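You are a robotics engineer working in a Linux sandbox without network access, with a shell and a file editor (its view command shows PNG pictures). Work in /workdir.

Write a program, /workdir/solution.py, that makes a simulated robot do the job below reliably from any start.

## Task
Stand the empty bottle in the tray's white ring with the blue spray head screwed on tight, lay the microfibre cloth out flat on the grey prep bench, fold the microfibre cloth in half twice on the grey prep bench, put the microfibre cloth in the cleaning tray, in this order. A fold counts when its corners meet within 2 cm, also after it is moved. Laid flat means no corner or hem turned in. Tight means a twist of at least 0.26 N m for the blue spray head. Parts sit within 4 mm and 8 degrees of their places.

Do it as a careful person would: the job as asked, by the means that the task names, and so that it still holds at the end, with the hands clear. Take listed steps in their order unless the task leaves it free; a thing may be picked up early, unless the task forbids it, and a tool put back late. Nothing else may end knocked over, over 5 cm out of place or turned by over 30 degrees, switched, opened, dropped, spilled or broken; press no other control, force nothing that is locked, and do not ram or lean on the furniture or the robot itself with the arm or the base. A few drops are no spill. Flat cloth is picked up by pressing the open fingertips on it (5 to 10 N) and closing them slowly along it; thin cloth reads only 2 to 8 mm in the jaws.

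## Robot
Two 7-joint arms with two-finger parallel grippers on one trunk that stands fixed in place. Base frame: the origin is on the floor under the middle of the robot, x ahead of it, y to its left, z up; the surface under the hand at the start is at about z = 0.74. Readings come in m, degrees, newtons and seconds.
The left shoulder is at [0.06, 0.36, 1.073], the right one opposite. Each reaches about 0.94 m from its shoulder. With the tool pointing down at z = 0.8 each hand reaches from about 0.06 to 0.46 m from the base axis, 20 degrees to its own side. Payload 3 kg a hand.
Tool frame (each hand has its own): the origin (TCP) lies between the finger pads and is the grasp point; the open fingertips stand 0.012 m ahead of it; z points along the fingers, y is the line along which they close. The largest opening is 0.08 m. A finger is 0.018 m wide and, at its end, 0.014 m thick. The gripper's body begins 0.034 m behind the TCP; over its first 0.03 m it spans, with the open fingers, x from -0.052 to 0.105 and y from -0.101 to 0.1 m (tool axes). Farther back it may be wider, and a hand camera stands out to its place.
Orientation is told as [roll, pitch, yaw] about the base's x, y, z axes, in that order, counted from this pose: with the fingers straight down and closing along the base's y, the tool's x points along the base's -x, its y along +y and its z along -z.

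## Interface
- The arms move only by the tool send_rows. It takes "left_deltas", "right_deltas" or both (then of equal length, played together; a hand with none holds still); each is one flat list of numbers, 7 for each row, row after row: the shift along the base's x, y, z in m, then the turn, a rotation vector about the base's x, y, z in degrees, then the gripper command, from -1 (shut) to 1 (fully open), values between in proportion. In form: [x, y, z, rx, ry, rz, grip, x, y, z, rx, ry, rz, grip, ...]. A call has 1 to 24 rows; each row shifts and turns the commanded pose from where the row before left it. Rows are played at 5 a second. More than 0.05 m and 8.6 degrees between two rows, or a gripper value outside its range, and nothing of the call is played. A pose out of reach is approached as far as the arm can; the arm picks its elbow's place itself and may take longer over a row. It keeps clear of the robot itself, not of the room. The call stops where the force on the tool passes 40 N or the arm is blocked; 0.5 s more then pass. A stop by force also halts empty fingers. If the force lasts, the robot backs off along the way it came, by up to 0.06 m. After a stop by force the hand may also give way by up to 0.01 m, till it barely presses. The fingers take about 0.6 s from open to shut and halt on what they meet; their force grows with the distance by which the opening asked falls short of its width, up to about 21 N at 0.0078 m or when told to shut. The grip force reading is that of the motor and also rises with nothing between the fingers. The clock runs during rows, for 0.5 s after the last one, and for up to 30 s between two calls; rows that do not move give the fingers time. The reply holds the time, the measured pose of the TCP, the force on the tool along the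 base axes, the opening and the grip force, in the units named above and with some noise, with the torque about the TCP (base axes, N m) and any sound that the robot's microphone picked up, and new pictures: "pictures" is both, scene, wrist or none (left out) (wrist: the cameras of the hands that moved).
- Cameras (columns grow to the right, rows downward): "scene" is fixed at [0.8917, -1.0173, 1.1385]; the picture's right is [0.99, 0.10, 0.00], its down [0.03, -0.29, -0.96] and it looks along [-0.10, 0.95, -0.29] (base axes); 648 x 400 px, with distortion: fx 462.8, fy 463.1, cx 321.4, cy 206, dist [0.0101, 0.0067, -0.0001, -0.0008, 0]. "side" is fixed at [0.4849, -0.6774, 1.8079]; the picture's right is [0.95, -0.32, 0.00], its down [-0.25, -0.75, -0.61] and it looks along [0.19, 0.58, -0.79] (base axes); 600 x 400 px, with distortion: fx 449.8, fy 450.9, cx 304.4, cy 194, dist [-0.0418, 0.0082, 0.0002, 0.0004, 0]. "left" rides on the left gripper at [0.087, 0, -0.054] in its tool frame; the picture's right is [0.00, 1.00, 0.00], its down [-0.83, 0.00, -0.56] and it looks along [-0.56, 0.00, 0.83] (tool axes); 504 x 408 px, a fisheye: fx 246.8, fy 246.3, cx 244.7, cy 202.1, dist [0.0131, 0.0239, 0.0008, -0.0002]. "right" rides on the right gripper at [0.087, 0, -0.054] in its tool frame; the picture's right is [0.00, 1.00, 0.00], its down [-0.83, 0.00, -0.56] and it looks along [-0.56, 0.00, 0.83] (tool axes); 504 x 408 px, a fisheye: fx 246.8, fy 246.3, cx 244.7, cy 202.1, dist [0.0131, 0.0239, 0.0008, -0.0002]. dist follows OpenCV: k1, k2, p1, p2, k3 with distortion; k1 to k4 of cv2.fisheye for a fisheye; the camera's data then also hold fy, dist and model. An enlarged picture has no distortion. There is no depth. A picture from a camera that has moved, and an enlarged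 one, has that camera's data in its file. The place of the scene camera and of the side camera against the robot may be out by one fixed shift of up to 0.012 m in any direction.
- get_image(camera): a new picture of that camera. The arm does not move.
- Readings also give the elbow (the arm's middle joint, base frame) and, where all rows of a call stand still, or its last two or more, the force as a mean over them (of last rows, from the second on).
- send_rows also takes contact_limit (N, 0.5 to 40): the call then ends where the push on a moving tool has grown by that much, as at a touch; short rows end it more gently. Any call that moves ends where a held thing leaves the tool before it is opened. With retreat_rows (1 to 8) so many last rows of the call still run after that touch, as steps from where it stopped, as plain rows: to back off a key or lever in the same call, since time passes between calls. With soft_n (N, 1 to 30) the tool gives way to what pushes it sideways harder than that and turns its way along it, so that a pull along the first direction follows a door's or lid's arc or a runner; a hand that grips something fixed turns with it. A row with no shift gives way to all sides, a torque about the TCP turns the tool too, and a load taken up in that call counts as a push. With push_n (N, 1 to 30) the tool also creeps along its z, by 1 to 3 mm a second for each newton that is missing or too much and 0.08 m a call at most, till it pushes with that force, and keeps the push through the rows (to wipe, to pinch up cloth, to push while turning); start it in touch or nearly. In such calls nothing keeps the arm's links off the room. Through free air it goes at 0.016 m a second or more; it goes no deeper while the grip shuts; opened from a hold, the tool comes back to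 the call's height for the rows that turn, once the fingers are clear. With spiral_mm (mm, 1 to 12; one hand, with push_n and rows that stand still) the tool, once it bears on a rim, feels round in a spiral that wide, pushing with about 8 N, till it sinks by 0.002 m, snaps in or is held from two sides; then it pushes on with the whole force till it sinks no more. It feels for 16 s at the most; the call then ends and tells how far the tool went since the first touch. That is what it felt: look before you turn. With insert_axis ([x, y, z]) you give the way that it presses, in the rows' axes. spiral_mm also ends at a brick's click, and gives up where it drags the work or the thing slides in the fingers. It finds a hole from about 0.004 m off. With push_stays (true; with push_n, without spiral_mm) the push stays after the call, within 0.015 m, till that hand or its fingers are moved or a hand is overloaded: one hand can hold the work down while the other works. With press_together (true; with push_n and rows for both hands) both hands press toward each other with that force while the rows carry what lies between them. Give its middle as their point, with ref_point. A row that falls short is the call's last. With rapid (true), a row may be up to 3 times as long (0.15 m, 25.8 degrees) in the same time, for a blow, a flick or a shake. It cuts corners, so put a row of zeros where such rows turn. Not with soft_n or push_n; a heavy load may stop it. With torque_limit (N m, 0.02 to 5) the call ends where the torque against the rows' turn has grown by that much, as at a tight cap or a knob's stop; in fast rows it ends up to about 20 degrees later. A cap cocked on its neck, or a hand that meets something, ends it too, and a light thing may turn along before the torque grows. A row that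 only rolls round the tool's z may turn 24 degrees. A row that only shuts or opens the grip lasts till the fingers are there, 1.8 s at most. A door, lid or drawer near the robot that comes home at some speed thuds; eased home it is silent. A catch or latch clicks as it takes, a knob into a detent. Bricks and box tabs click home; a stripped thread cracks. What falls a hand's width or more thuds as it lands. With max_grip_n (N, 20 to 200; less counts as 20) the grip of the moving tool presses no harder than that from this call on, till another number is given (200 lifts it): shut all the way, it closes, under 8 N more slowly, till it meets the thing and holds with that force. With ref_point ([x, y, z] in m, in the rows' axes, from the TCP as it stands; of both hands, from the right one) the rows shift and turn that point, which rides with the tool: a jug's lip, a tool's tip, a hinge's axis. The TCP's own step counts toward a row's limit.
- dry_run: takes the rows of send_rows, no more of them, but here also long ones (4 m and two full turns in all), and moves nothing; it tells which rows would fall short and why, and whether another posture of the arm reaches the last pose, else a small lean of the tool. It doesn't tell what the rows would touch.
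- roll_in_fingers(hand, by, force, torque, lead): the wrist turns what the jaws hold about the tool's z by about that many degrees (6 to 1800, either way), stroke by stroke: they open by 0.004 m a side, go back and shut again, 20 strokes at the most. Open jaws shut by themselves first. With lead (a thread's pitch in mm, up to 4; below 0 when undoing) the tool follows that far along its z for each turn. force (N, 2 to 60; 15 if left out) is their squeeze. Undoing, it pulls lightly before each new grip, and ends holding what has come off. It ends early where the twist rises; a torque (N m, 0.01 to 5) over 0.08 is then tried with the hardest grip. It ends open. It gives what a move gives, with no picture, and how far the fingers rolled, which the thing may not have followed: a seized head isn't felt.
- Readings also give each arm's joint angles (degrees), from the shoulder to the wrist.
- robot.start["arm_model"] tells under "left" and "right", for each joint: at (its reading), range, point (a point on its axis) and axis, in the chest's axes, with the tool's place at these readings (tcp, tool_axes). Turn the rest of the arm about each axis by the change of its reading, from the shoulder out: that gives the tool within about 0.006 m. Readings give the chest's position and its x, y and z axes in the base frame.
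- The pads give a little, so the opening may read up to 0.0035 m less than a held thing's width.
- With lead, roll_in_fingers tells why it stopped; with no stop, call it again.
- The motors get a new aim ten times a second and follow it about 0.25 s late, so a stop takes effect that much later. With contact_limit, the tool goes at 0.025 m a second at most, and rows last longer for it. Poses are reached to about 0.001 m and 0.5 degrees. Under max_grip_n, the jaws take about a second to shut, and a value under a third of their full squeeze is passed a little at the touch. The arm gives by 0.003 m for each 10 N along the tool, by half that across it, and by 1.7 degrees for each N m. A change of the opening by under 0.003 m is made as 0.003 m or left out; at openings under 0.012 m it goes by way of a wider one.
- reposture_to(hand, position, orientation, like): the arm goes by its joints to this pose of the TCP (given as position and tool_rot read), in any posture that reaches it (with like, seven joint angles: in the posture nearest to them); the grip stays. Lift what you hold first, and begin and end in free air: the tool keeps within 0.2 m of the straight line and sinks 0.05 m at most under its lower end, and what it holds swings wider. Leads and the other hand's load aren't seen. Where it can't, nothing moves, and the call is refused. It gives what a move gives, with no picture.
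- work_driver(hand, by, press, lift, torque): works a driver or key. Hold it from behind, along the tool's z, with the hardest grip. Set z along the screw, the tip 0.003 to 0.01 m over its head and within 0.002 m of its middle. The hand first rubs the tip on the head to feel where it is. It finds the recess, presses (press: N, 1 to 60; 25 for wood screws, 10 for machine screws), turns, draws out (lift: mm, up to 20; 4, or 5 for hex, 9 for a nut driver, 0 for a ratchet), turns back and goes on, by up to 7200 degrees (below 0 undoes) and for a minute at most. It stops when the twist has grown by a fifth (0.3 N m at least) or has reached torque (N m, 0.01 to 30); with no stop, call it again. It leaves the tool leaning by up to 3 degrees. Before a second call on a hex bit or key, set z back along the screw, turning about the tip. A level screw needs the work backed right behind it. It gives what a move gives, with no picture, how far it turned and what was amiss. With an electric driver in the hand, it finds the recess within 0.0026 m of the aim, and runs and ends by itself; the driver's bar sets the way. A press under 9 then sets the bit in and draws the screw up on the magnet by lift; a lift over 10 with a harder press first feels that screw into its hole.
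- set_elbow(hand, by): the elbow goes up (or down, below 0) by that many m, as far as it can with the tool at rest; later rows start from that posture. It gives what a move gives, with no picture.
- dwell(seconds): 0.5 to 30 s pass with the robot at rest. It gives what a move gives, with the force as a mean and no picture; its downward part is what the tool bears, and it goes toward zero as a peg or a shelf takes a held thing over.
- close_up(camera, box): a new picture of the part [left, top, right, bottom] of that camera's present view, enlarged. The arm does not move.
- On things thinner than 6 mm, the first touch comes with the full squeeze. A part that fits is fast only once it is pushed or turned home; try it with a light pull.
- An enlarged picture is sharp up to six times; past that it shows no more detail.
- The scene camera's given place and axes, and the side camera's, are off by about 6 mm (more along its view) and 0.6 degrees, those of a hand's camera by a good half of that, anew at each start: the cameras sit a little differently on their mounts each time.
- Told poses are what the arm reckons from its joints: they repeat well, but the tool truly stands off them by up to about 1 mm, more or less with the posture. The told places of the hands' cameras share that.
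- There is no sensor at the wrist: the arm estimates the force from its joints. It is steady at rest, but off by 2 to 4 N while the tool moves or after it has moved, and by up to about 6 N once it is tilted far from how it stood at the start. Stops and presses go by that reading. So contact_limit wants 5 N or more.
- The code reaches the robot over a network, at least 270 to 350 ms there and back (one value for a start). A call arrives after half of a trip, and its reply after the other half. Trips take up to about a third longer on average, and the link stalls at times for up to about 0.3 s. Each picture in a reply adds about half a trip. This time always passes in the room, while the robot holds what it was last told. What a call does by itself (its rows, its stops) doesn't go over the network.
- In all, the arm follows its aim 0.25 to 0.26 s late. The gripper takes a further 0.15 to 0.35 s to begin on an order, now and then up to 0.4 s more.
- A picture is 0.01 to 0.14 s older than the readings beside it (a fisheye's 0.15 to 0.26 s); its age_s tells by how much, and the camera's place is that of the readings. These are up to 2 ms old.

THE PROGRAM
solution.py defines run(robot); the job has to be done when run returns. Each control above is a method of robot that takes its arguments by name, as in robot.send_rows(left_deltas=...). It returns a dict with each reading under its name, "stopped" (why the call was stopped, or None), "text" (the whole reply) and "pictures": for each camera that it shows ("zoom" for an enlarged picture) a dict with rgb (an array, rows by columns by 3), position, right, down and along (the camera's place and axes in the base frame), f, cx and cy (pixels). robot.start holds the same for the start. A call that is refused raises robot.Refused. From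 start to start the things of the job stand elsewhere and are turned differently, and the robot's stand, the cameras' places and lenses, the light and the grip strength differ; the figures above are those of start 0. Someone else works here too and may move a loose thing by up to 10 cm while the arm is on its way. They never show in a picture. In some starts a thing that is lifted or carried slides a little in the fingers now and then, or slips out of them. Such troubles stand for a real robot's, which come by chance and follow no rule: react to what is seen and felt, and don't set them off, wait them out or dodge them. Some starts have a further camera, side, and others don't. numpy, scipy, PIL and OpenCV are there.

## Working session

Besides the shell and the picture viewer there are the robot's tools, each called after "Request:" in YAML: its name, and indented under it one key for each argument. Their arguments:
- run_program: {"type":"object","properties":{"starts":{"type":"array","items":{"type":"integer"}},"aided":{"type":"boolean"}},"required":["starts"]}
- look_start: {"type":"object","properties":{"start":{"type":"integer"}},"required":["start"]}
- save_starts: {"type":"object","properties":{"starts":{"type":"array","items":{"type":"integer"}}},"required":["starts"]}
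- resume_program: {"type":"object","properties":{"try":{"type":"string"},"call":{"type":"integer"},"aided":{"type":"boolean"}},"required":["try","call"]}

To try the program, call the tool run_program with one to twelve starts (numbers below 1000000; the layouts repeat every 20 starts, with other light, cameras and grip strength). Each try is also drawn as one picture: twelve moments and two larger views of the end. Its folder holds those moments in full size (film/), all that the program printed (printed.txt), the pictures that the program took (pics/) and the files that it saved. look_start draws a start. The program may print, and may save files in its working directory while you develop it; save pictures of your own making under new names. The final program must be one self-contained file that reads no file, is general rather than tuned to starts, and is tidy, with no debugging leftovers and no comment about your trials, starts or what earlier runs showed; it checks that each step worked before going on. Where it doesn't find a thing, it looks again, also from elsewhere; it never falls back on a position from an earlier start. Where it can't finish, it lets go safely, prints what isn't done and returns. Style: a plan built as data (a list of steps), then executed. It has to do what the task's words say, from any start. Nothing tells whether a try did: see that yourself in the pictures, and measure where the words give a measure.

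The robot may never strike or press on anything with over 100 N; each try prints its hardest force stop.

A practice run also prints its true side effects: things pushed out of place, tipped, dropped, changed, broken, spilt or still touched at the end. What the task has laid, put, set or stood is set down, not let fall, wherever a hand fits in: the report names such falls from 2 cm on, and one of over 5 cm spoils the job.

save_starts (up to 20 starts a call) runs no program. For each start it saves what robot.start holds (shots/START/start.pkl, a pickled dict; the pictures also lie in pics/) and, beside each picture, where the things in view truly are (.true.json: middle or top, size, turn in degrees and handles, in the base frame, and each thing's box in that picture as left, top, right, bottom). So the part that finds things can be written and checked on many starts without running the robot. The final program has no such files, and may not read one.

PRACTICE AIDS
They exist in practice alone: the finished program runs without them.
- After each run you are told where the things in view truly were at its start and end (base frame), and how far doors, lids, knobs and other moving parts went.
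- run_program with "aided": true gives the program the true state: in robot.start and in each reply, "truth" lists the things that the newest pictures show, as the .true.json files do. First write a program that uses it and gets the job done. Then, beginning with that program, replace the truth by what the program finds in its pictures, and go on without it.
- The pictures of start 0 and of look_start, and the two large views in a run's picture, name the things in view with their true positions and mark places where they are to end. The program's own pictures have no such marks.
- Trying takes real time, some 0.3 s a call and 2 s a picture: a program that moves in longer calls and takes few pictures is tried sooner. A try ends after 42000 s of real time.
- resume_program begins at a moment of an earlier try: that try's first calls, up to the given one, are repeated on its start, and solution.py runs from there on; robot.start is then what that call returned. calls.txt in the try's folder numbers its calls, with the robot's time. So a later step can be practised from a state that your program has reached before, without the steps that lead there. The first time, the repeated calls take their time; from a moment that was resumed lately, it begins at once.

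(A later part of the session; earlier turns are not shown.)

```bash
cd /workdir && ls && wc -l src/* dev/*.py && cat src/a_geom.py src/b_see.py
```

```text
dev
pics
runs
shots
solution.py
src
start0
view
   218 src/a_geom.py
   251 src/b_see.py
   220 src/c_body.py
   395 src/d_bottle.py
   444 src/e_cloth.py
    82 src/f_plan.py
   132 dev/base.py
     5 dev/build.py
  1610 dev/core.py
     5 dev/ed.py
    66 dev/hook.py
    23 dev/kin.py
    10 dev/lg.py
    18 dev/mont.py
    10 dev/off.py
     8 dev/r_fold.py
     8 dev/rep.py
    33 dev/resume.py
   108 dev/rig2.py
    14 dev/v2.py
    50 dev/x1.py
  3710 total
"""Screws the spray head on the bottle, stands it in the tray's ring, then flattens, folds and stows the cloth.

Lengths are in metres and angles in degrees, in the robot's base frame.
"""
from collections import namedtuple
from contextlib import suppress

import cv2
import numpy as np
from scipy.optimize import least_squares
from scipy.spatial.transform import Rotation

HANDS = ('left', 'right')
SHOULDER = {'left': np.array([0.06, 0.36]), 'right': np.array([0.06, -0.36])}
CAMERA_ON_TOOL = np.array([0.087, 0.0, -0.054])
UP = np.array([0.0, 0.0, 1.0])
BENCH = 0.74


class Trouble(Exception):
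    """A step did not go as it should."""


# ---------------------------------------------------------------- geometry

def turned(vector):
    """The rotation matrix of a rotation vector."""
    return Rotation.from_rotvec(np.asarray(vector, float), degrees=True).as_matrix()


def tool_frame(roll=0.0, pitch=0.0, yaw=0.0):
    """The tool's axes as columns, for angles as the robot tells them."""
    return Rotation.from_euler('xyz', [roll, pitch, yaw], degrees=True).as_matrix() @ np.diag([-1.0, 1.0, -1.0])


def pointing_down(yaw):
    return tool_frame(yaw=yaw)


def frame_from(z_axis, x_axis):
    z_axis = unit(z_axis)
    x_axis = unit(x_axis - z_axis * (z_axis @ x_axis))
    return np.stack([x_axis, np.cross(z_axis, x_axis), z_axis], 1)


def unit(vector):
    vector = np.asarray(vector, float)
    return vector / np.linalg.norm(vector)


def distance(a, b):
    return float(np.linalg.norm(np.asarray(a) - b))


def bearing(vector):
    return float(np.degrees(np.arctan2(vector[1], vector[0])))


def heading(angle):
    return np.array([np.cos(np.radians(angle)), np.sin(np.radians(angle))])


def leftward(vector):
    return np.array([-vector[1], vector[0]])


def at(xy, z):
    return np.array([xy[0], xy[1], z])


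def nearest_turn(angle, near, period=360.0):
    """The angle, shifted by whole periods to lie nearest to another."""
    return near + (angle - near + period / 2) % period - period / 2


def circle(radius, z, count=48):
    angles = np.linspace(0, 2 * np.pi, count, endpoint=False)
    return np.stack([radius * np.cos(angles), radius * np.sin(angles), np.full(count, z)], 1)


# ---------------------------------------------------------------- cameras

class Picture:
    """A picture with the place of its camera; the rows of `axes` are its right, down and along."""

    def __init__(self, camera, data):
        self.camera = camera
        self.rgb = without_cast(data['rgb'])
        self.told_position = self.position = np.array(data['position'], float)
        self.told_axes = self.axes = np.array([data['right'], data['down'], data['along']], float)
        self.focal = np.array([data['f'], data.get('fy', data['f'])])
        self.centre = np.array([data['cx'], data['cy']])
        self.fisheye = data.get('model') == 'fisheye'
        self.dist = np.zeros(5) if data.get('dist') is None else np.array(data['dist'], float)

    def remount(self, error):
        """Allows for a camera that sits off its told place by a shift and a turn in its own axes."""
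        self.position = self.told_position + error[:3] @ self.told_axes
        self.axes = turned(error[3:]).T @ self.told_axes
        return self

    def counted_from(self, place, frame):
        """Expresses the camera's place and axes in another frame."""
        self.position, self.axes = (self.position - place) @ frame, self.axes @ frame
        return self

    def _stretch(self, squared):
        """By how much the lens scales a radius (for a fisheye, an angle) whose square is given."""
        k = self.dist
        if self.fisheye:
            return 1 + squared * (k[0] + squared * (k[1] + squared * (k[2] + squared * k[3])))
        return 1 + squared * (k[0] + squared * (k[1] + squared * k[4]))

    def pixels(self, points):
        local = (np.asarray(points, float) - self.position) @ self.axes.T
        radius = np.linalg.norm(local[..., :2], axis=-1, keepdims=True) + 1e-12
        depth = local[..., 2:]
        spread = np.arctan2(radius, depth) if self.fisheye else radius / np.maximum(depth, 1e-3)
        return local[..., :2] / radius * spread * self._stretch(spread ** 2) * self.focal + self.centre

    def rays(self, pixels):
        flat = (np.asarray(pixels, float) - self.centre) / self.focal
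        radius = np.linalg.norm(flat, axis=-1, keepdims=True) + 1e-12
        spread = radius
        for _ in range(12):
            spread = radius / self._stretch(spread ** 2)
        angle = spread if self.fisheye else np.arctan(spread)
        return np.concatenate([flat / radius * np.sin(angle), np.cos(angle)], -1) @ self.axes

    def on_level(self, pixels, z):
        """Where the rays through these pixels come down to the height z."""
        rays = self.rays(pixels)
        return self.position[:2] + rays[..., :2] * (z - self.position[2]) / np.minimum(rays[..., 2:], -1e-3)

    def shows(self, points):
        pixels = self.pixels(points)
        return np.all((pixels > 2) & (pixels < np.array(self.rgb.shape[1::-1]) - 3), axis=-1)

    def colours(self, pixels):
        pixels = pixels.astype(np.float32)
        return cv2.remap(self.rgb, pixels[..., 0], pixels[..., 1], cv2.INTER_LINEAR)

    def pixel_size(self, point):
        return distance(point, self.position) / self.focal[0]

    def box_round(self, pixels):
        low, high = pixels.min(0), pixels.max(0)
        half = 0.6 * (high - low).max() + 6
        size = np.array(self.rgb.shape[1::-1])
        return [int(v) for v in (*np.maximum((low + high) / 2 - half, 0), *np.minimum((low + high) / 2 + half, size))]


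class Chart:
    """A picture redrawn as seen from above at one height: rows run along x, columns along y."""

    def __init__(self, picture, low, high, z, cell):
        self.low, self.cell = np.array(low, float), cell
        x, y = np.meshgrid(np.arange(low[0], high[0], cell), np.arange(low[1], high[1], cell), indexing='ij')
        points = np.stack([x, y, np.full_like(x, z)], -1)
        pixels = picture.pixels(points)
        self.rgb = picture.colours(pixels)
        self.seen = picture.shows(points)
        if picture.fisheye:
            self.seen &= clear_of_hand(picture, pixels)

    def places(self, pixels):
        return self.low + np.asarray(pixels, float)[..., ::-1] * self.cell


def clear_of_hand(picture, pixels):
    """Whether these pixels of a hand's fisheye lie inside its image circle and off the open fingers and palm."""
    across, down = np.moveaxis((pixels - picture.centre) / picture.focal, -1, 0)
    return (np.hypot(across, down) < 1.1) & (down < np.where(np.abs(across) < 0.33, 0.55, 0.23))


def without_cast(rgb):
    """The picture, smoothed a little and balanced so that its greyish parts are neutral."""
    rgb = cv2.GaussianBlur(rgb.astype(np.float32), (0, 0), 0.8)
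    low, high = rgb.min(-1), rgb.max(-1)
    greyish = rgb[(low > 0.6 * high) & (low > 40) & (high < 245)]
    if len(greyish) < 100:
        return rgb
    return rgb / np.median(greyish / greyish.mean(1, keepdims=True), axis=0)


def yellowness(rgb):
    return (rgb[..., 1] - rgb[..., 2]) / (rgb[..., 1] + rgb[..., 2] + 10)


def yellow(rgb):
    return yellowness(rgb) > 0.3


def deep_yellow(rgb):
    return yellowness(rgb) > 0.72


def pale_yellow(rgb):
    """The label's colour, which is less deep than the cloth's, away from the cloth's blurred edges."""
    cloth = cv2.morphologyEx(deep_yellow(rgb).astype(np.uint8), cv2.MORPH_OPEN, np.ones((5, 5)))
    return yellow(rgb) & (cv2.dilate(cloth, np.ones((11, 11))) == 0)


def lightness(rgb):
    return np.log(rgb.mean(-1) + 10)


def blue(rgb):
    return (rgb[..., 2] - rgb[..., 0]) / (rgb[..., 2] + rgb[..., 0] + 20) > 0.14


def blobs(mask, least_area, least_width=3):
    """The outlines of a mask's patches, largest first."""
    brush = cv2.getStructuringElement(cv2.MORPH_ELLIPSE, (least_width | 1,) * 2)
    mask = cv2.morphologyEx(mask.astype(np.uint8), cv2.MORPH_OPEN, brush)
    outlines, _ = cv2.findContours(mask, cv2.RETR_EXTERNAL, cv2.CHAIN_APPROX_NONE)
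    outlines = sorted(outlines, key=cv2.contourArea, reverse=True)
    return [o[:, 0].astype(np.float32) for o in outlines if cv2.contourArea(o) >= least_area]


# ---------------------------------------------------------------- the things and how they look

STAND_TOP, STAND_RADIUS = 0.892, 0.012
TRAY_HALF, TRAY_RIM = np.array([0.15, 0.11]), 0.766
RING_TOP, RING_RADIUS, RING_WALL = 0.764, 0.0262, 0.0036
# The bottle's own origin is under its foot; these are heights over it.
LABEL_LOW, LABEL_HIGH, LABEL_RADIUS = 0.0595, 0.0937, 0.023
# The head's own origin is the point of its axis by which it is gripped, and its x points along the nozzle.
HEAD_IN_STAND, HEAD_ON_NECK, HEAD_SCREWED = 0.920, 0.937, 0.932
TUBE_LENGTH, NOZZLE_X, NOZZLE_RADIUS = 0.165, 0.033, 0.0085
HEAD_SIDE = np.array([[-26.0, 6.5, -3.2], [-25.3, 8.4, -3.3], [-19.6, 7.0, 7.8], [-15.8, 8.9, 10.1],
                      [-10.3, 8.8, 12.3], [24.1, 8.8, 12.7], [25.8, 6.1, 12.7], [25.4, 8.1, 4.1]]) / 1000
HEAD_HULL = np.concatenate([HEAD_SIDE, HEAD_SIDE * [1, -1, 1], circle(0.014, -0.0397), circle(0.014, -0.0197)])
CLOTH_LENGTH, CLOTH_WIDTH = 0.333, 0.254
DIRECTIONS = circle(1.0, 0.0, 36)[:, :2]

# What one picture shows of a thing: the pixels of its outline or rim.
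Sighting = namedtuple('Sighting', 'picture pixels')
Tray = namedtuple('Tray', 'middle along score')
# A corner of an outline, with its angle close to the point and farther from it.
Tip = namedtuple('Tip', 'place outward angle wide_angle')


class Mount:
    """What is known of how a hand's camera sits off its told place."""

    def __init__(self):
        self.error = np.zeros(6)
        self.spread = np.diag([0.0022, 0.0022, 0.006, 0.25, 0.25, 0.25])


def pose_frame(pose):
    """A pose is a place, a lean about x and y, and a yaw."""
    return turned([pose[3], pose[4], 0]) @ turned([0, 0, pose[5]])


def fit_pose(sightings, misfit, guess, spread, mount=None):
    """The pose that explains the sightings best, and the typical misfit left. A mount is refined along with it."""
    guess, spread = np.asarray(guess, float), np.asarray(spread, float)

    def misfits(x):
        if mount:
            for sighting in sightings:
                sighting.picture.remount(mount.error + mount.spread @ x[6:])
        return np.concatenate([misfit(sighting, guess + spread * x[:6]) for sighting in sightings])

    def residuals(x, tolerance):
        scaled = misfits(x) / tolerance
        return np.concatenate([np.sign(scaled) * np.sqrt(np.log1p(scaled ** 2)), x])

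    x = np.zeros(12 if mount else 6)
    for tolerance in (0.003, 0.0005):
        result = least_squares(residuals, x, args=(tolerance,), max_nfev=30)
        x = result.x
    left_over = float(np.percentile(np.abs(misfits(x)), 80))
    if mount and left_over < 0.0006:
        doubt = np.linalg.inv(result.jac.T @ result.jac)[6:, 6:] + 0.01 * np.eye(6)
        mount.error, mount.spread = mount.error + mount.spread @ x[6:], mount.spread @ np.linalg.cholesky(doubt)
    return guess + spread * x[:6], left_over


def outline_misfit(sighting, points, directions=DIRECTIONS):
    """By how much the picture of these points stands out beyond the outline seen, in each direction."""
    picture = sighting.picture
    gaps = (picture.pixels(points) @ directions.T).max(0) - (sighting.pixels @ directions.T).max(0) - 0.5
    return gaps * picture.pixel_size(points.mean(0))


def head_misfit(sighting, pose):
    """The parts of the collar that lie behind the white nozzle and trigger are left out."""
    frame = pose_frame(pose)
    sights = (sighting.picture.position - pose[:3]) @ frame - HEAD_HULL
    crossing = HEAD_HULL + sights * (NOZZLE_X - HEAD_HULL[:, :1]) / np.maximum(sights[:, :1], 1e-6)
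    hidden = (HEAD_HULL[:, 2] < -0.01) & (np.abs(crossing[:, 1]) < NOZZLE_RADIUS) & (crossing[:, 2] < 0.014)
    return outline_misfit(sighting, HEAD_HULL[~hidden] @ frame.T + pose[:3])


def label_misfit(sighting, pose):
    """Only the label's lower edge and sides count: its upper edge runs out into the clear wall."""
    picture, frame = sighting.picture, pose_frame(pose)
    eye = (picture.position - pose[:3]) @ frame
    half = np.arccos(min(LABEL_RADIUS / np.linalg.norm(eye[:2]), 0.9))
    angles = np.arctan2(eye[1], eye[0]) + np.linspace(-half, half, 31)
    arc = LABEL_RADIUS * np.stack([np.cos(angles), np.sin(angles), 0 * angles], 1)
    points = np.concatenate([arc + LABEL_LOW * UP, arc + LABEL_HIGH * UP]) @ frame.T + pose[:3]
    down = bearing(picture.pixels(points[15]) - picture.pixels(points[46]))
    return outline_misfit(sighting, points, np.stack([heading(down + turn) for turn in range(-85, 86, 10)]))


def ring_misfit(sighting, pose):
    return np.linalg.norm(sighting.picture.on_level(sighting.pixels, pose[2]) - pose[:2], axis=1) - RING_RADIUS


def fit_head(sightings, guess, height_doubt, lean_doubt, mount=None):
    """The pose of the standing head near this guess, whichever way it is turned."""
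    fits = [fit_pose([sighting], head_misfit, [*guess[:5], yaw], [0.02, 0.02, max(height_doubt, 0.004), 0, 0, 60])
            for sighting in sightings for yaw in (0, 90, 180, 270)]
    yaw = min(fits, key=lambda fit: fit[1])[0][5]
    middle = np.mean([pose[:2] for pose, _ in fits if abs(nearest_turn(pose[5] - yaw, 0)) < 15], axis=0)
    return fit_pose(sightings, head_misfit, [*middle, *guess[2:5], yaw], [0.02, 0.02, height_doubt, lean_doubt, lean_doubt, 20], mount)


def head_front(picture):
    """The pixels of the head's upper front corners, from the step to the white nozzle, where glare may hide the blue."""
    line = np.arange(0.014, 0.038, 0.0001)[:, None] * [1, 0, 0] + HEAD_SIDE[6] * UP
    band = line + np.linspace(-0.003, 0.003, 7)[:, None, None] * [0, 1, 0]
    red = cv2.GaussianBlur(picture.colours(picture.pixels(band))[..., 0].mean(0, keepdims=True), (11, 1), 0)[0]
    return picture.pixels([line[np.gradient(red).argmax()] + HEAD_SIDE[6] * [0, side, 0] for side in (1, -1)])


def patches(picture, colour, z, smallest, largest):
    """The patches of a colour whose breadth at the height z is within these bounds, as (place, outline)."""
    found = []
    for outline in blobs(colour(picture.rgb), 12):
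        place = at(picture.on_level(outline.mean(0), z), z)
        breadth = np.sqrt(cv2.contourArea(outline)) * picture.pixel_size(place)
        if smallest < breadth < largest:
            found.append((place, outline))
    return found


def heads_in(picture, z):
    return patches(picture, blue, z - 0.005, 0.018, 0.055)


def labels_in(picture, z=BENCH + (LABEL_LOW + LABEL_HIGH) / 2, colour=pale_yellow):
    """As `patches`, with each place moved from the label's face to the bottle's axis."""
    return [(place + 0.017 * at(unit((place - picture.position)[:2]), 0), outline)
            for place, outline in patches(picture, colour, z, 0.016, 0.05)]


def agreed_place(pictures, find):
    """The place over the bench at which most pictures, two at least, show the thing."""
    found = [[place for place, _ in find(picture)] for picture in pictures]

    def votes(place):
        return sum(any(np.linalg.norm(np.cross(unit(other - picture.position), place - picture.position)) < 0.025
                       for other in others) for picture, others in zip(pictures, found))

    ranked = [(votes(place), -distance(place, picture.position), tuple(place))
              for picture, places in zip(pictures, found) if picture.fisheye
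              for place in places if 0.25 < place[0] < 1.0 and -0.5 < place[1] < 0.8]
    return np.array(max(ranked)[2]) if ranked and max(ranked)[0] >= 2 else None


def bench_edge_in(picture):
    """The x of the bench's near edge: the last long step from a darker grey to a lighter one."""
    chart = Chart(picture, [0.1, picture.position[1] - 0.35], [0.5, picture.position[1] + 0.2], BENCH, 0.002)
    light = lightness(chart.rgb)
    steps = np.median(np.where(chart.seen[4:] & chart.seen[:-4], light[4:] - light[:-4], 0), axis=1)
    rows = np.flatnonzero(steps > 0.14)
    return chart.places([0, rows[-1]])[0] if len(rows) else None


def tray_in(picture):
    """The tray, as the best match of its dark rim against the lighter bench."""
    chart = Chart(picture, [0.1, 0.0], [0.95, 0.9], TRAY_RIM, 0.003)
    light = lightness(chart.rgb)
    light[~chart.seen] = np.median(light[chart.seen])
    offsets = np.stack(np.mgrid[-70:71, -70:71], -1) * chart.cell
    matches = []
    for yaw in range(-90, 90, 3):
        along = heading(yaw)
        outside = (np.abs(offsets @ np.stack([along, leftward(along)], 1)) - TRAY_HALF).max(-1)
        bench, rim = (outside > 0.002) & (outside < 0.012), (outside < -0.002) & (outside > -0.012)
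        _, score, _, pixel = cv2.minMaxLoc(cv2.filter2D(light, -1, bench / bench.sum() - rim / rim.sum()))
        matches.append((score, pixel, yaw))
    score, pixel, yaw = max(matches)
    return Tray(chart.places(pixel), heading(yaw), score) if score > 0.6 else None


def ring_in(picture, near, within):
    """The middle of a light ring on a dark ground."""
    chart = Chart(picture, near - within, near + within, RING_TOP, 0.001)
    light = np.where(chart.seen, lightness(chart.rgb), 0).astype(np.float32)
    ridge = cv2.dilate(light, np.ones((3, 3)))

    def moved(image, offset):
        return np.roll(image, tuple(-np.round(offset / chart.cell).astype(int)), (0, 1))

    score = np.mean([np.clip(moved(ridge, way * RING_RADIUS)
                             - np.maximum(moved(light, way * 0.017), moved(light, way * 0.035)), -1, 1)
                     for way in DIRECTIONS[::2]], axis=0)
    _, best, _, pixel = cv2.minMaxLoc(cv2.GaussianBlur(score, (0, 0), 1.0))
    return chart.places(pixel) if best > 0.3 else None


def ring_rim(picture, middle):
    """Pixels along the middle of the ring's top face, found between its two edges."""
    radii = np.arange(RING_RADIUS - 0.006, RING_RADIUS + 0.006, 0.0001)
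    pixels = picture.pixels(at(middle, RING_TOP) + circle(1.0, 0.0, 36)[:, None] * radii[None, :, None])
    slope = np.gradient(cv2.GaussianBlur(picture.colours(pixels).mean(-1), (9, 1), 0), axis=1)
    wall = round(RING_WALL / 0.0001)
    return pixels[np.arange(36), (slope[:, :-wall] - slope[:, wall:]).argmax(1) + wall // 2]


class Cloth:
    """The cloth's outline on the bench, with a point to about each millimetre."""

    def __init__(self, outline, whole):
        self.outline, self.whole = outline, whole
        self.spread = cv2.contourArea(outline.astype(np.float32)) / (CLOTH_LENGTH * CLOTH_WIDTH)
        box = cv2.boxPoints(cv2.minAreaRect((1000 * outline).astype(np.float32))) / 1000
        self.middle = box.mean(0)
        box = box[np.argsort([bearing(corner - self.middle) for corner in box])]
        first = int(np.argmin([(box[i] + box[i - 1])[0] for i in range(4)]))
        # The corners of the enclosing rectangle: near left, near right, far left, far right.
        self.box = box[[first - 1, first, first - 2, first - 3]]
        self.depth, self.breadth = distance(self.box[0], self.box[2]), distance(self.box[0], self.box[1])
        self.away, self.across = unit(self.box[2] - self.box[0]), unit(self.box[0] - self.box[1])
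        self.corners = np.array([self.farthest(unit(sign_x * self.away + sign_y * self.across))
                                 for sign_x, sign_y in ((-1, 1), (-1, -1), (1, 1), (1, -1))])
        self.tips = self._tips()

    def farthest(self, way):
        reach = self.outline @ way
        return self.outline[reach > reach.max() - 0.0007].mean(0)

    def tip_near(self, place, within):
        tip = min(self.tips, key=lambda tip: distance(tip.place, place), default=None)
        return tip if tip and distance(tip.place, place) < within else None

    def _bends(self, arm):
        """At each point of the outline, the middle line and the angle of the chords to the points this far along it."""
        before, after = (np.roll(self.outline, shift, 0) - self.outline for shift in (arm, -arm))
        before, after = (way / (np.linalg.norm(way, axis=1, keepdims=True) + 1e-9) for way in (before, after))
        return before + after, np.degrees(np.arccos(np.clip((before * after).sum(1), -1, 1)))

    def _tips(self):
        (inwards, angles), (_, wide_angles) = self._bends(22), self._bends(40)
        tips, outline = [], self.outline.astype(np.float32)
        for i in np.argsort(angles)[:np.count_nonzero(angles < 150)]:
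            place, inward = self.outline[i], unit(inwards[i])
            if (all(distance(place, tip.place) > 0.02 for tip in tips)
                    and cv2.pointPolygonTest(outline, tuple(place + 0.005 * inward), False) > 0):
                tips.append(Tip(place, -inward, angles[i], wide_angles[i]))
        return tips


def cloth_in(picture, near, within, z=BENCH + 0.003):
    """The largest deep yellow patch round this place."""
    chart = Chart(picture, near - within, near + within, z, 0.001)
    deep = deep_yellow(chart.rgb) & chart.seen
    hidden = cv2.dilate((~chart.seen).astype(np.uint8), np.ones((5, 5)), borderType=cv2.BORDER_CONSTANT, borderValue=1)
    for outline in blobs(yellow(chart.rgb) & chart.seen, 1500):
        inside = cv2.fillPoly(np.zeros(deep.shape, np.uint8), [outline.astype(np.int32)], 1) > 0
        if deep[inside].mean() > 0.3:
            return Cloth(chart.places(outline), whole=not hidden[inside].any())
    return None
```

```bash
cd /workdir && cat src/c_body.py src/f_plan.py
```

```text
# ---------------------------------------------------------------- the robot

# A waypoint of one hand; what is None stays as it is. `step` is the longest shift of a row on the way to it.
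To = namedtuple('To', 'place frame opening rows step ramp', defaults=(None, None, None, 1, None, False))
# An upright obstacle.
Post = namedtuple('Post', 'place radius top')
OPEN, SHUT = 0.08, 0.0
WRIST_BEHIND_TOOL = 0.21
CRUISE = 1.0
OUT_OF_REACH = 'a pose is out of reach'
# Points on the underside of a hand in its own axes: fingers, palm, the box on its back, camera and flange.
HAND_BULK = np.array([(0, y, z) for y, z in ((0, 0.012), (0.025, 0.012), (0.05, 0.005), (0.065, -0.02))]
                     + [(x, y, -0.036) for x in (-0.018, 0.018) for y in (0.02, 0.04, 0.06, 0.08, 0.1)]
                     + [(x, 0.015, -0.048) for x in (-0.052, -0.035, 0.04, 0.06, 0.08, 0.1, 0.112)]
                     + [(x, y, -0.11) for x, y in ((-0.05, 0.0), (-0.035, 0.035), (0.035, 0.035))])
HAND_BULK = np.concatenate([HAND_BULK, HAND_BULK * [1, -1, 1]])


def wait(rows):
    return To(rows=rows)


def grip_command(opening):
    return float(np.clip(2 * opening / OPEN - 1, -1, 1))


class Body:
    """Moves the hands through waypoints, takes pictures and keeps the newest readings."""

    def __init__(self, robot):
        self.robot = robot
        self.readings = dict(robot.start)
        self.cameras = list(robot.start['pictures'])
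        self.mounts = {hand: Mount() for hand in HANDS}
        self.openings = {hand: self.width(hand) for hand in HANDS}
        self.aims = {}
        self.posts = {}

    def place(self, hand):
        return np.array(self.readings[hand + '_position'])

    def frame(self, hand):
        return tool_frame(*self.readings[hand + '_tool_rot'])

    def yaw(self, hand):
        return yaw_of(hand, *self.aim(hand))

    def width(self, hand):
        return self.readings[hand + '_width']

    def aim(self, hand):
        return self.aims.get(hand) or (self.place(hand), self.frame(hand))

    def is_at(self, hand, goal):
        place, frame = self.aim(hand)
        return (distance(place, goal.place) < 0.001 and np.allclose(frame, goal.frame, atol=0.01)
                and goal.opening in (None, self.openings[hand]))

    def clearance(self, place, frame):
        """The gap between a hand in this pose and the nearest post."""
        points = HAND_BULK @ frame.T + place
        return min((np.hypot(np.maximum(np.linalg.norm(points[:, :2] - post.place, axis=1) - post.radius, 0),
                             np.maximum(points[:, 2] - post.top, 0)).min() for post in self.posts.values()),
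                   default=1.0)

    def passes_posts(self, hand, rows):
        place, frame = self.aim(hand)
        least = min(0.008, self.clearance(place, frame) - 0.001)
        for row in rows:
            for _ in range(3):
                place, frame = place + np.divide(row[:3], 3), turned(np.divide(row[3:6], 3)) @ frame
                if self.clearance(place, frame) < least:
                    return False
        return True

    def raise_elbow(self, hand):
        """Brings an elbow that has swung aside, where it may be in the other arm's way, back over its arm."""
        wrist = self.place(hand) - WRIST_BEHIND_TOOL * self.frame(hand)[:, 2]
        aside = (self.readings[hand + '_elbow'][:2] - SHOULDER[hand]) @ leftward(unit(wrist[:2] - SHOULDER[hand]))
        if abs(aside) > 0.1:
            with suppress(self.robot.Refused):
                self.readings.update(self.robot.set_elbow(hand=hand, by=0.25))

    def travel(self, **goals):
        """Brings hands through free air to their goals, or near them where an arm gets no farther."""
        def go(hands):
            routes = {hand: self._route(hand, goals[hand]) for hand in hands if not self.is_at(hand, goals[hand])}
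            return routes and self.move(step=0.05, turn=15, may_stop=True, **routes)

        stop = go(goals)
        for _ in range(3):
            if stop != OUT_OF_REACH:
                break
            for hand in sorted(goals, key=lambda hand: -abs(goals[hand].place[1])):
                self.raise_elbow(hand)
                if stop := go([hand]):
                    offset = goals[hand].place[:2] - SHOULDER[hand]
                    goals[hand] = goals[hand]._replace(place=goals[hand].place + at(unit(offset), 0) * 0.02 * np.sign(0.5 - np.linalg.norm(offset)))
                    break
        if stop:
            raise Trouble(stop)

    def _route(self, hand, goal):
        """Up, across and down, over the posts if need be."""
        here, frame = self.aim(hand)
        for floor in (0.0, CRUISE):
            level = max(here[2], goal.place[2], floor)
            route = [To(within_reach(hand, at(here, level), frame) if level > here[2] + 0.05 else at(here, level)),
                     goal._replace(place=within_reach(hand, at(goal.place, level), goal.frame) if level > goal.place[2] + 0.05
                                   else at(goal.place, level)), To(goal.place), wait(1)]
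            if self.passes_posts(hand, self._rows({hand: route}, 0.05, 15)[0][hand]):
                break
        return route

    def picture(self, camera, box=None):
        if box is None:
            reply = self.robot.get_image(camera=camera)
        else:
            reply = self.robot.close_up(camera=camera, box=box)
        self.readings.update(reply)
        picture = Picture(camera, reply['pictures'][camera if box is None else 'zoom'])
        return picture.remount(self.mounts[camera].error) if camera in self.mounts else picture

    def move(self, step=0.045, turn=12.0, may_stop=False, left=None, right=None, **options):
        """Plays both hands' waypoints in time with each other. Returns why the robot stopped early, if it did."""
        paths = {hand: [path] if isinstance(path, To) else path
                 for hand, path in zip(HANDS, (left, right)) if path}
        rows, ends = self._rows(paths, step, turn)
        if not all(self.passes_posts(hand, rows[hand]) for hand in rows):
            raise Trouble('a hand would strike the stand or the bottle')
        if 'push_n' not in options and any(np.linalg.norm(row[:3]) > 0.0499 or np.linalg.norm(row[3:6]) > 8.55
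                                           for hand in rows for row in rows[hand]):
            options['rapid'] = True
        for first in range(0, max(map(len, rows.values())), 24):
            part = {hand: rows[hand][first:first + 24] for hand in rows}
            deltas = {hand + '_deltas': np.ravel(part[hand]).tolist() for hand in part}
            reply = self.robot.send_rows(**deltas, **options)
            self.readings.update(reply)
            self.openings.update({hand: (part[hand][-1][6] + 1) * OPEN / 2 for hand in part})
            stop = reply['stopped'] or (OUT_OF_REACH if 'out of reach' in reply['text'] else None)
            if stop:
                self.aims.clear()
                if may_stop:
                    return stop
                raise Trouble(stop)
        for hand in paths:
            self.aims[hand] = None if 'push_n' in options else ends[hand]
        return None

    def _rows(self, paths, step, turn):
        state = {hand: (*self.aim(hand), grip_command(self.openings[hand])) for hand in paths}
        rows = {hand: [] for hand in paths}
        for index in range(max(map(len, paths.values()))):
            legs, count = {}, 1
            for hand, path in paths.items():
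                goal = path[index] if index < len(path) else To()
                place, frame, grip = state[hand]
                state[hand] = (place if goal.place is None else np.asarray(goal.place, float),
                               frame if goal.frame is None else goal.frame,
                               grip if goal.opening is None else grip_command(goal.opening))
                shift = state[hand][0] - place
                swing = swing_between(hand, (place, frame), state[hand][:2])
                count = max(count, goal.rows, int(np.ceil(np.linalg.norm(shift) / (goal.step or step) - 1e-6)),
                            int(np.ceil(np.linalg.norm(swing) / turn - 1e-6)))
                legs[hand] = (np.concatenate([shift, swing]), grip if goal.ramp else state[hand][2], state[hand][2])
            for hand, (change, grip_before, grip_after) in legs.items():
                grips = np.linspace(grip_before, grip_after, count + 1)[1:]
                rows[hand] += [[*(change / count), grip] for grip in grips]
        return rows, {hand: state[hand][:2] for hand in paths}


def middle_yaw(hand, place):
    """The yaw at which the wrist can turn about 135 degrees either way."""
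    return bearing(place[:2] - SHOULDER[hand]) + (45 if hand == 'right' else -45)


def yaw_of(hand, place, frame):
    """A hand's turn about the vertical, counted round the middle of its wrist's range."""
    return nearest_turn(bearing(-frame[:2, 0]), middle_yaw(hand, place))


def swing_between(hand, start, end):
    """The rotation vector from one pose to another, by the way round that the wrist can go."""
    swing = Rotation.from_matrix(end[1] @ start[1].T).as_rotvec(degrees=True)
    both_down = max(start[1][2, 2], end[1][2, 2]) < -0.5
    if both_down and abs(swing[2]) > 60 and swing[2] * (yaw_of(hand, *end) - yaw_of(hand, *start)) < 0:
        swing -= 360 * unit(swing)
    return swing


def yaw_closing_along(hand, place, axis):
    """The handier of the two yaws at which the fingers close along this axis."""
    return nearest_turn(bearing(axis) + 90, middle_yaw(hand, place) + (-23 if hand == 'right' else 23), 180)


def beyond_reach(hand, wrist):
    """By how much a place of the wrist lies too far from its shoulder (below 0: too near), and in which direction."""
    offset = wrist[:2] - SHOULDER[hand]
    radius, longest = np.linalg.norm(offset), np.sqrt(0.69 ** 2 - (wrist[2] - 1.073) ** 2) + 0.085
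    return max(radius - longest, 0) - max(0.34 - radius, 0), offset / radius


def leaning(hand, place, yaw, **details):
    """A waypoint with the tool pointing down, or leaning as much as it must to get there."""
    excess, way = beyond_reach(hand, place + WRIST_BEHIND_TOOL * UP)
    lean = np.degrees(np.arcsin(np.clip(excess / 0.17, -0.55, 0.55)))
    return To(place, turned(at(-leftward(way), 0) * lean) @ pointing_down(yaw), **details)


def within_reach(hand, place, frame):
    excess, way = beyond_reach(hand, place - WRIST_BEHIND_TOOL * frame[:, 2])
    return place - at(way, 0) * excess


def overlooking(hand, spot, height, yaw):
    """A waypoint that puts the hand's camera over this spot, or as near to that as the arm reaches."""
    frame = tool_frame(0, 17, yaw)
    return To(within_reach(hand, at(spot, BENCH + height) - frame @ CAMERA_ON_TOOL, frame), frame, OPEN)


# ---------------------------------------------------------------- the plan

def withdraw(job):
    travel_alone(job)


def set_down(job, hand):
    """Lowers what a hand holds from above until it rests: the head into its stand, anything else where it is."""
    body, place = job.body, job.body.place(hand)
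    if job.carried[hand] == 'spray head' and hand == 'right' and place[2] > HEAD_ON_NECK + 0.025:
        body.move(right=[To(at(place, TUBE_CLEAR)), To(at(job.stand, TUBE_CLEAR)), wait(1)], step=0.03)
    lower_to_touch(job, hand, at(body.place(hand), HEAD_IN_STAND - 0.005), 7)


def lower_cloth(job):
    """Lets hanging cloth down over the middle of the bench."""
    body = job.body
    middle = np.mean([body.place(hand) for hand in job.carried], axis=0)
    if middle[2] > 0.88:
        x, y = laying_place(job)
        ways = np.array([[x + 0.16, y - 0.04, middle[2]], [x + 0.1, y - 0.04, 0.78]]) - middle
    else:
        ways = [min(0.78 - middle[2], 0) * UP]
    body.move(**{hand: [leaning(hand, body.place(hand) + way, body.yaw(hand)) for way in ways] for hand in job.carried})


def let_go(job):
    """Sets down what the hands hold, opens them and takes them up out of the way."""
    body = job.body
    with suppress(Trouble, body.robot.Refused):
        held = [hand for hand in job.carried if body.width(hand) > 0.001 and body.frame(hand)[2, 2] < -0.5]
        if held and job.carried[held[0]] == 'cloth':
            lower_cloth(job)
        elif held:
            set_down(job, held[0])
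    job.carried.clear()
    for hand in HANDS[::-1]:
        with suppress(Trouble, body.robot.Refused):
            if body.frame(hand)[2, 2] > -0.5:
                release_bottle(job)
            else:
                place = body.place(hand)
                body.move(step=0.03, **{hand: [To(opening=max(0.05, body.width(hand)), rows=5), To(at(place, max(CRUISE, place[2])))]})


# After trouble in a step the hands let go, and the work goes on from the step named in `again_from`.
Step = namedtuple('Step', 'what do again_from tries')
PLAN = [
    Step('find the tray and its ring', find_tray, find_tray, 4),
    Step('find the bottle and the spray head', find_parts, find_parts, 4),
    Step('hold the bottle', hold_bottle, find_parts, 4),
    Step('set the spray head on the bottle', set_head_on_neck, find_parts, 4),
    Step('screw the spray head tight', screw_head_tight, find_parts, 3),
    Step('stand the bottle in the ring', stand_in_ring, stand_in_ring, 4),
    Step('lay the cloth out flat', lay_flat, lay_flat, 6),
    Step('fold the cloth in half', fold_once, lay_flat, 3),
    Step('fold the cloth in half again', fold_again, lay_flat, 3),
    Step('put the cloth in the tray', stow_cloth, lay_flat, 2),
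    Step('take the hands clear', withdraw, withdraw, 2),
]


def run(robot):
    job = Job(robot)
    failures = [0] * len(PLAN)
    index = 0
    while index < len(PLAN):
        step = PLAN[index]
        try:
            step.do(job)
            index += 1
        except (Trouble, robot.Refused) as trouble:
            print(f'Could not {step.what}: {trouble}')
            failures[index] += 1
            let_go(job)
            if failures[index] == step.tries:
                print('Not done: ' + '; '.join(step.what for step in PLAN[index:]))
                return
            index = [other.do for other in PLAN].index(step.again_from)
    print('Done.')
```

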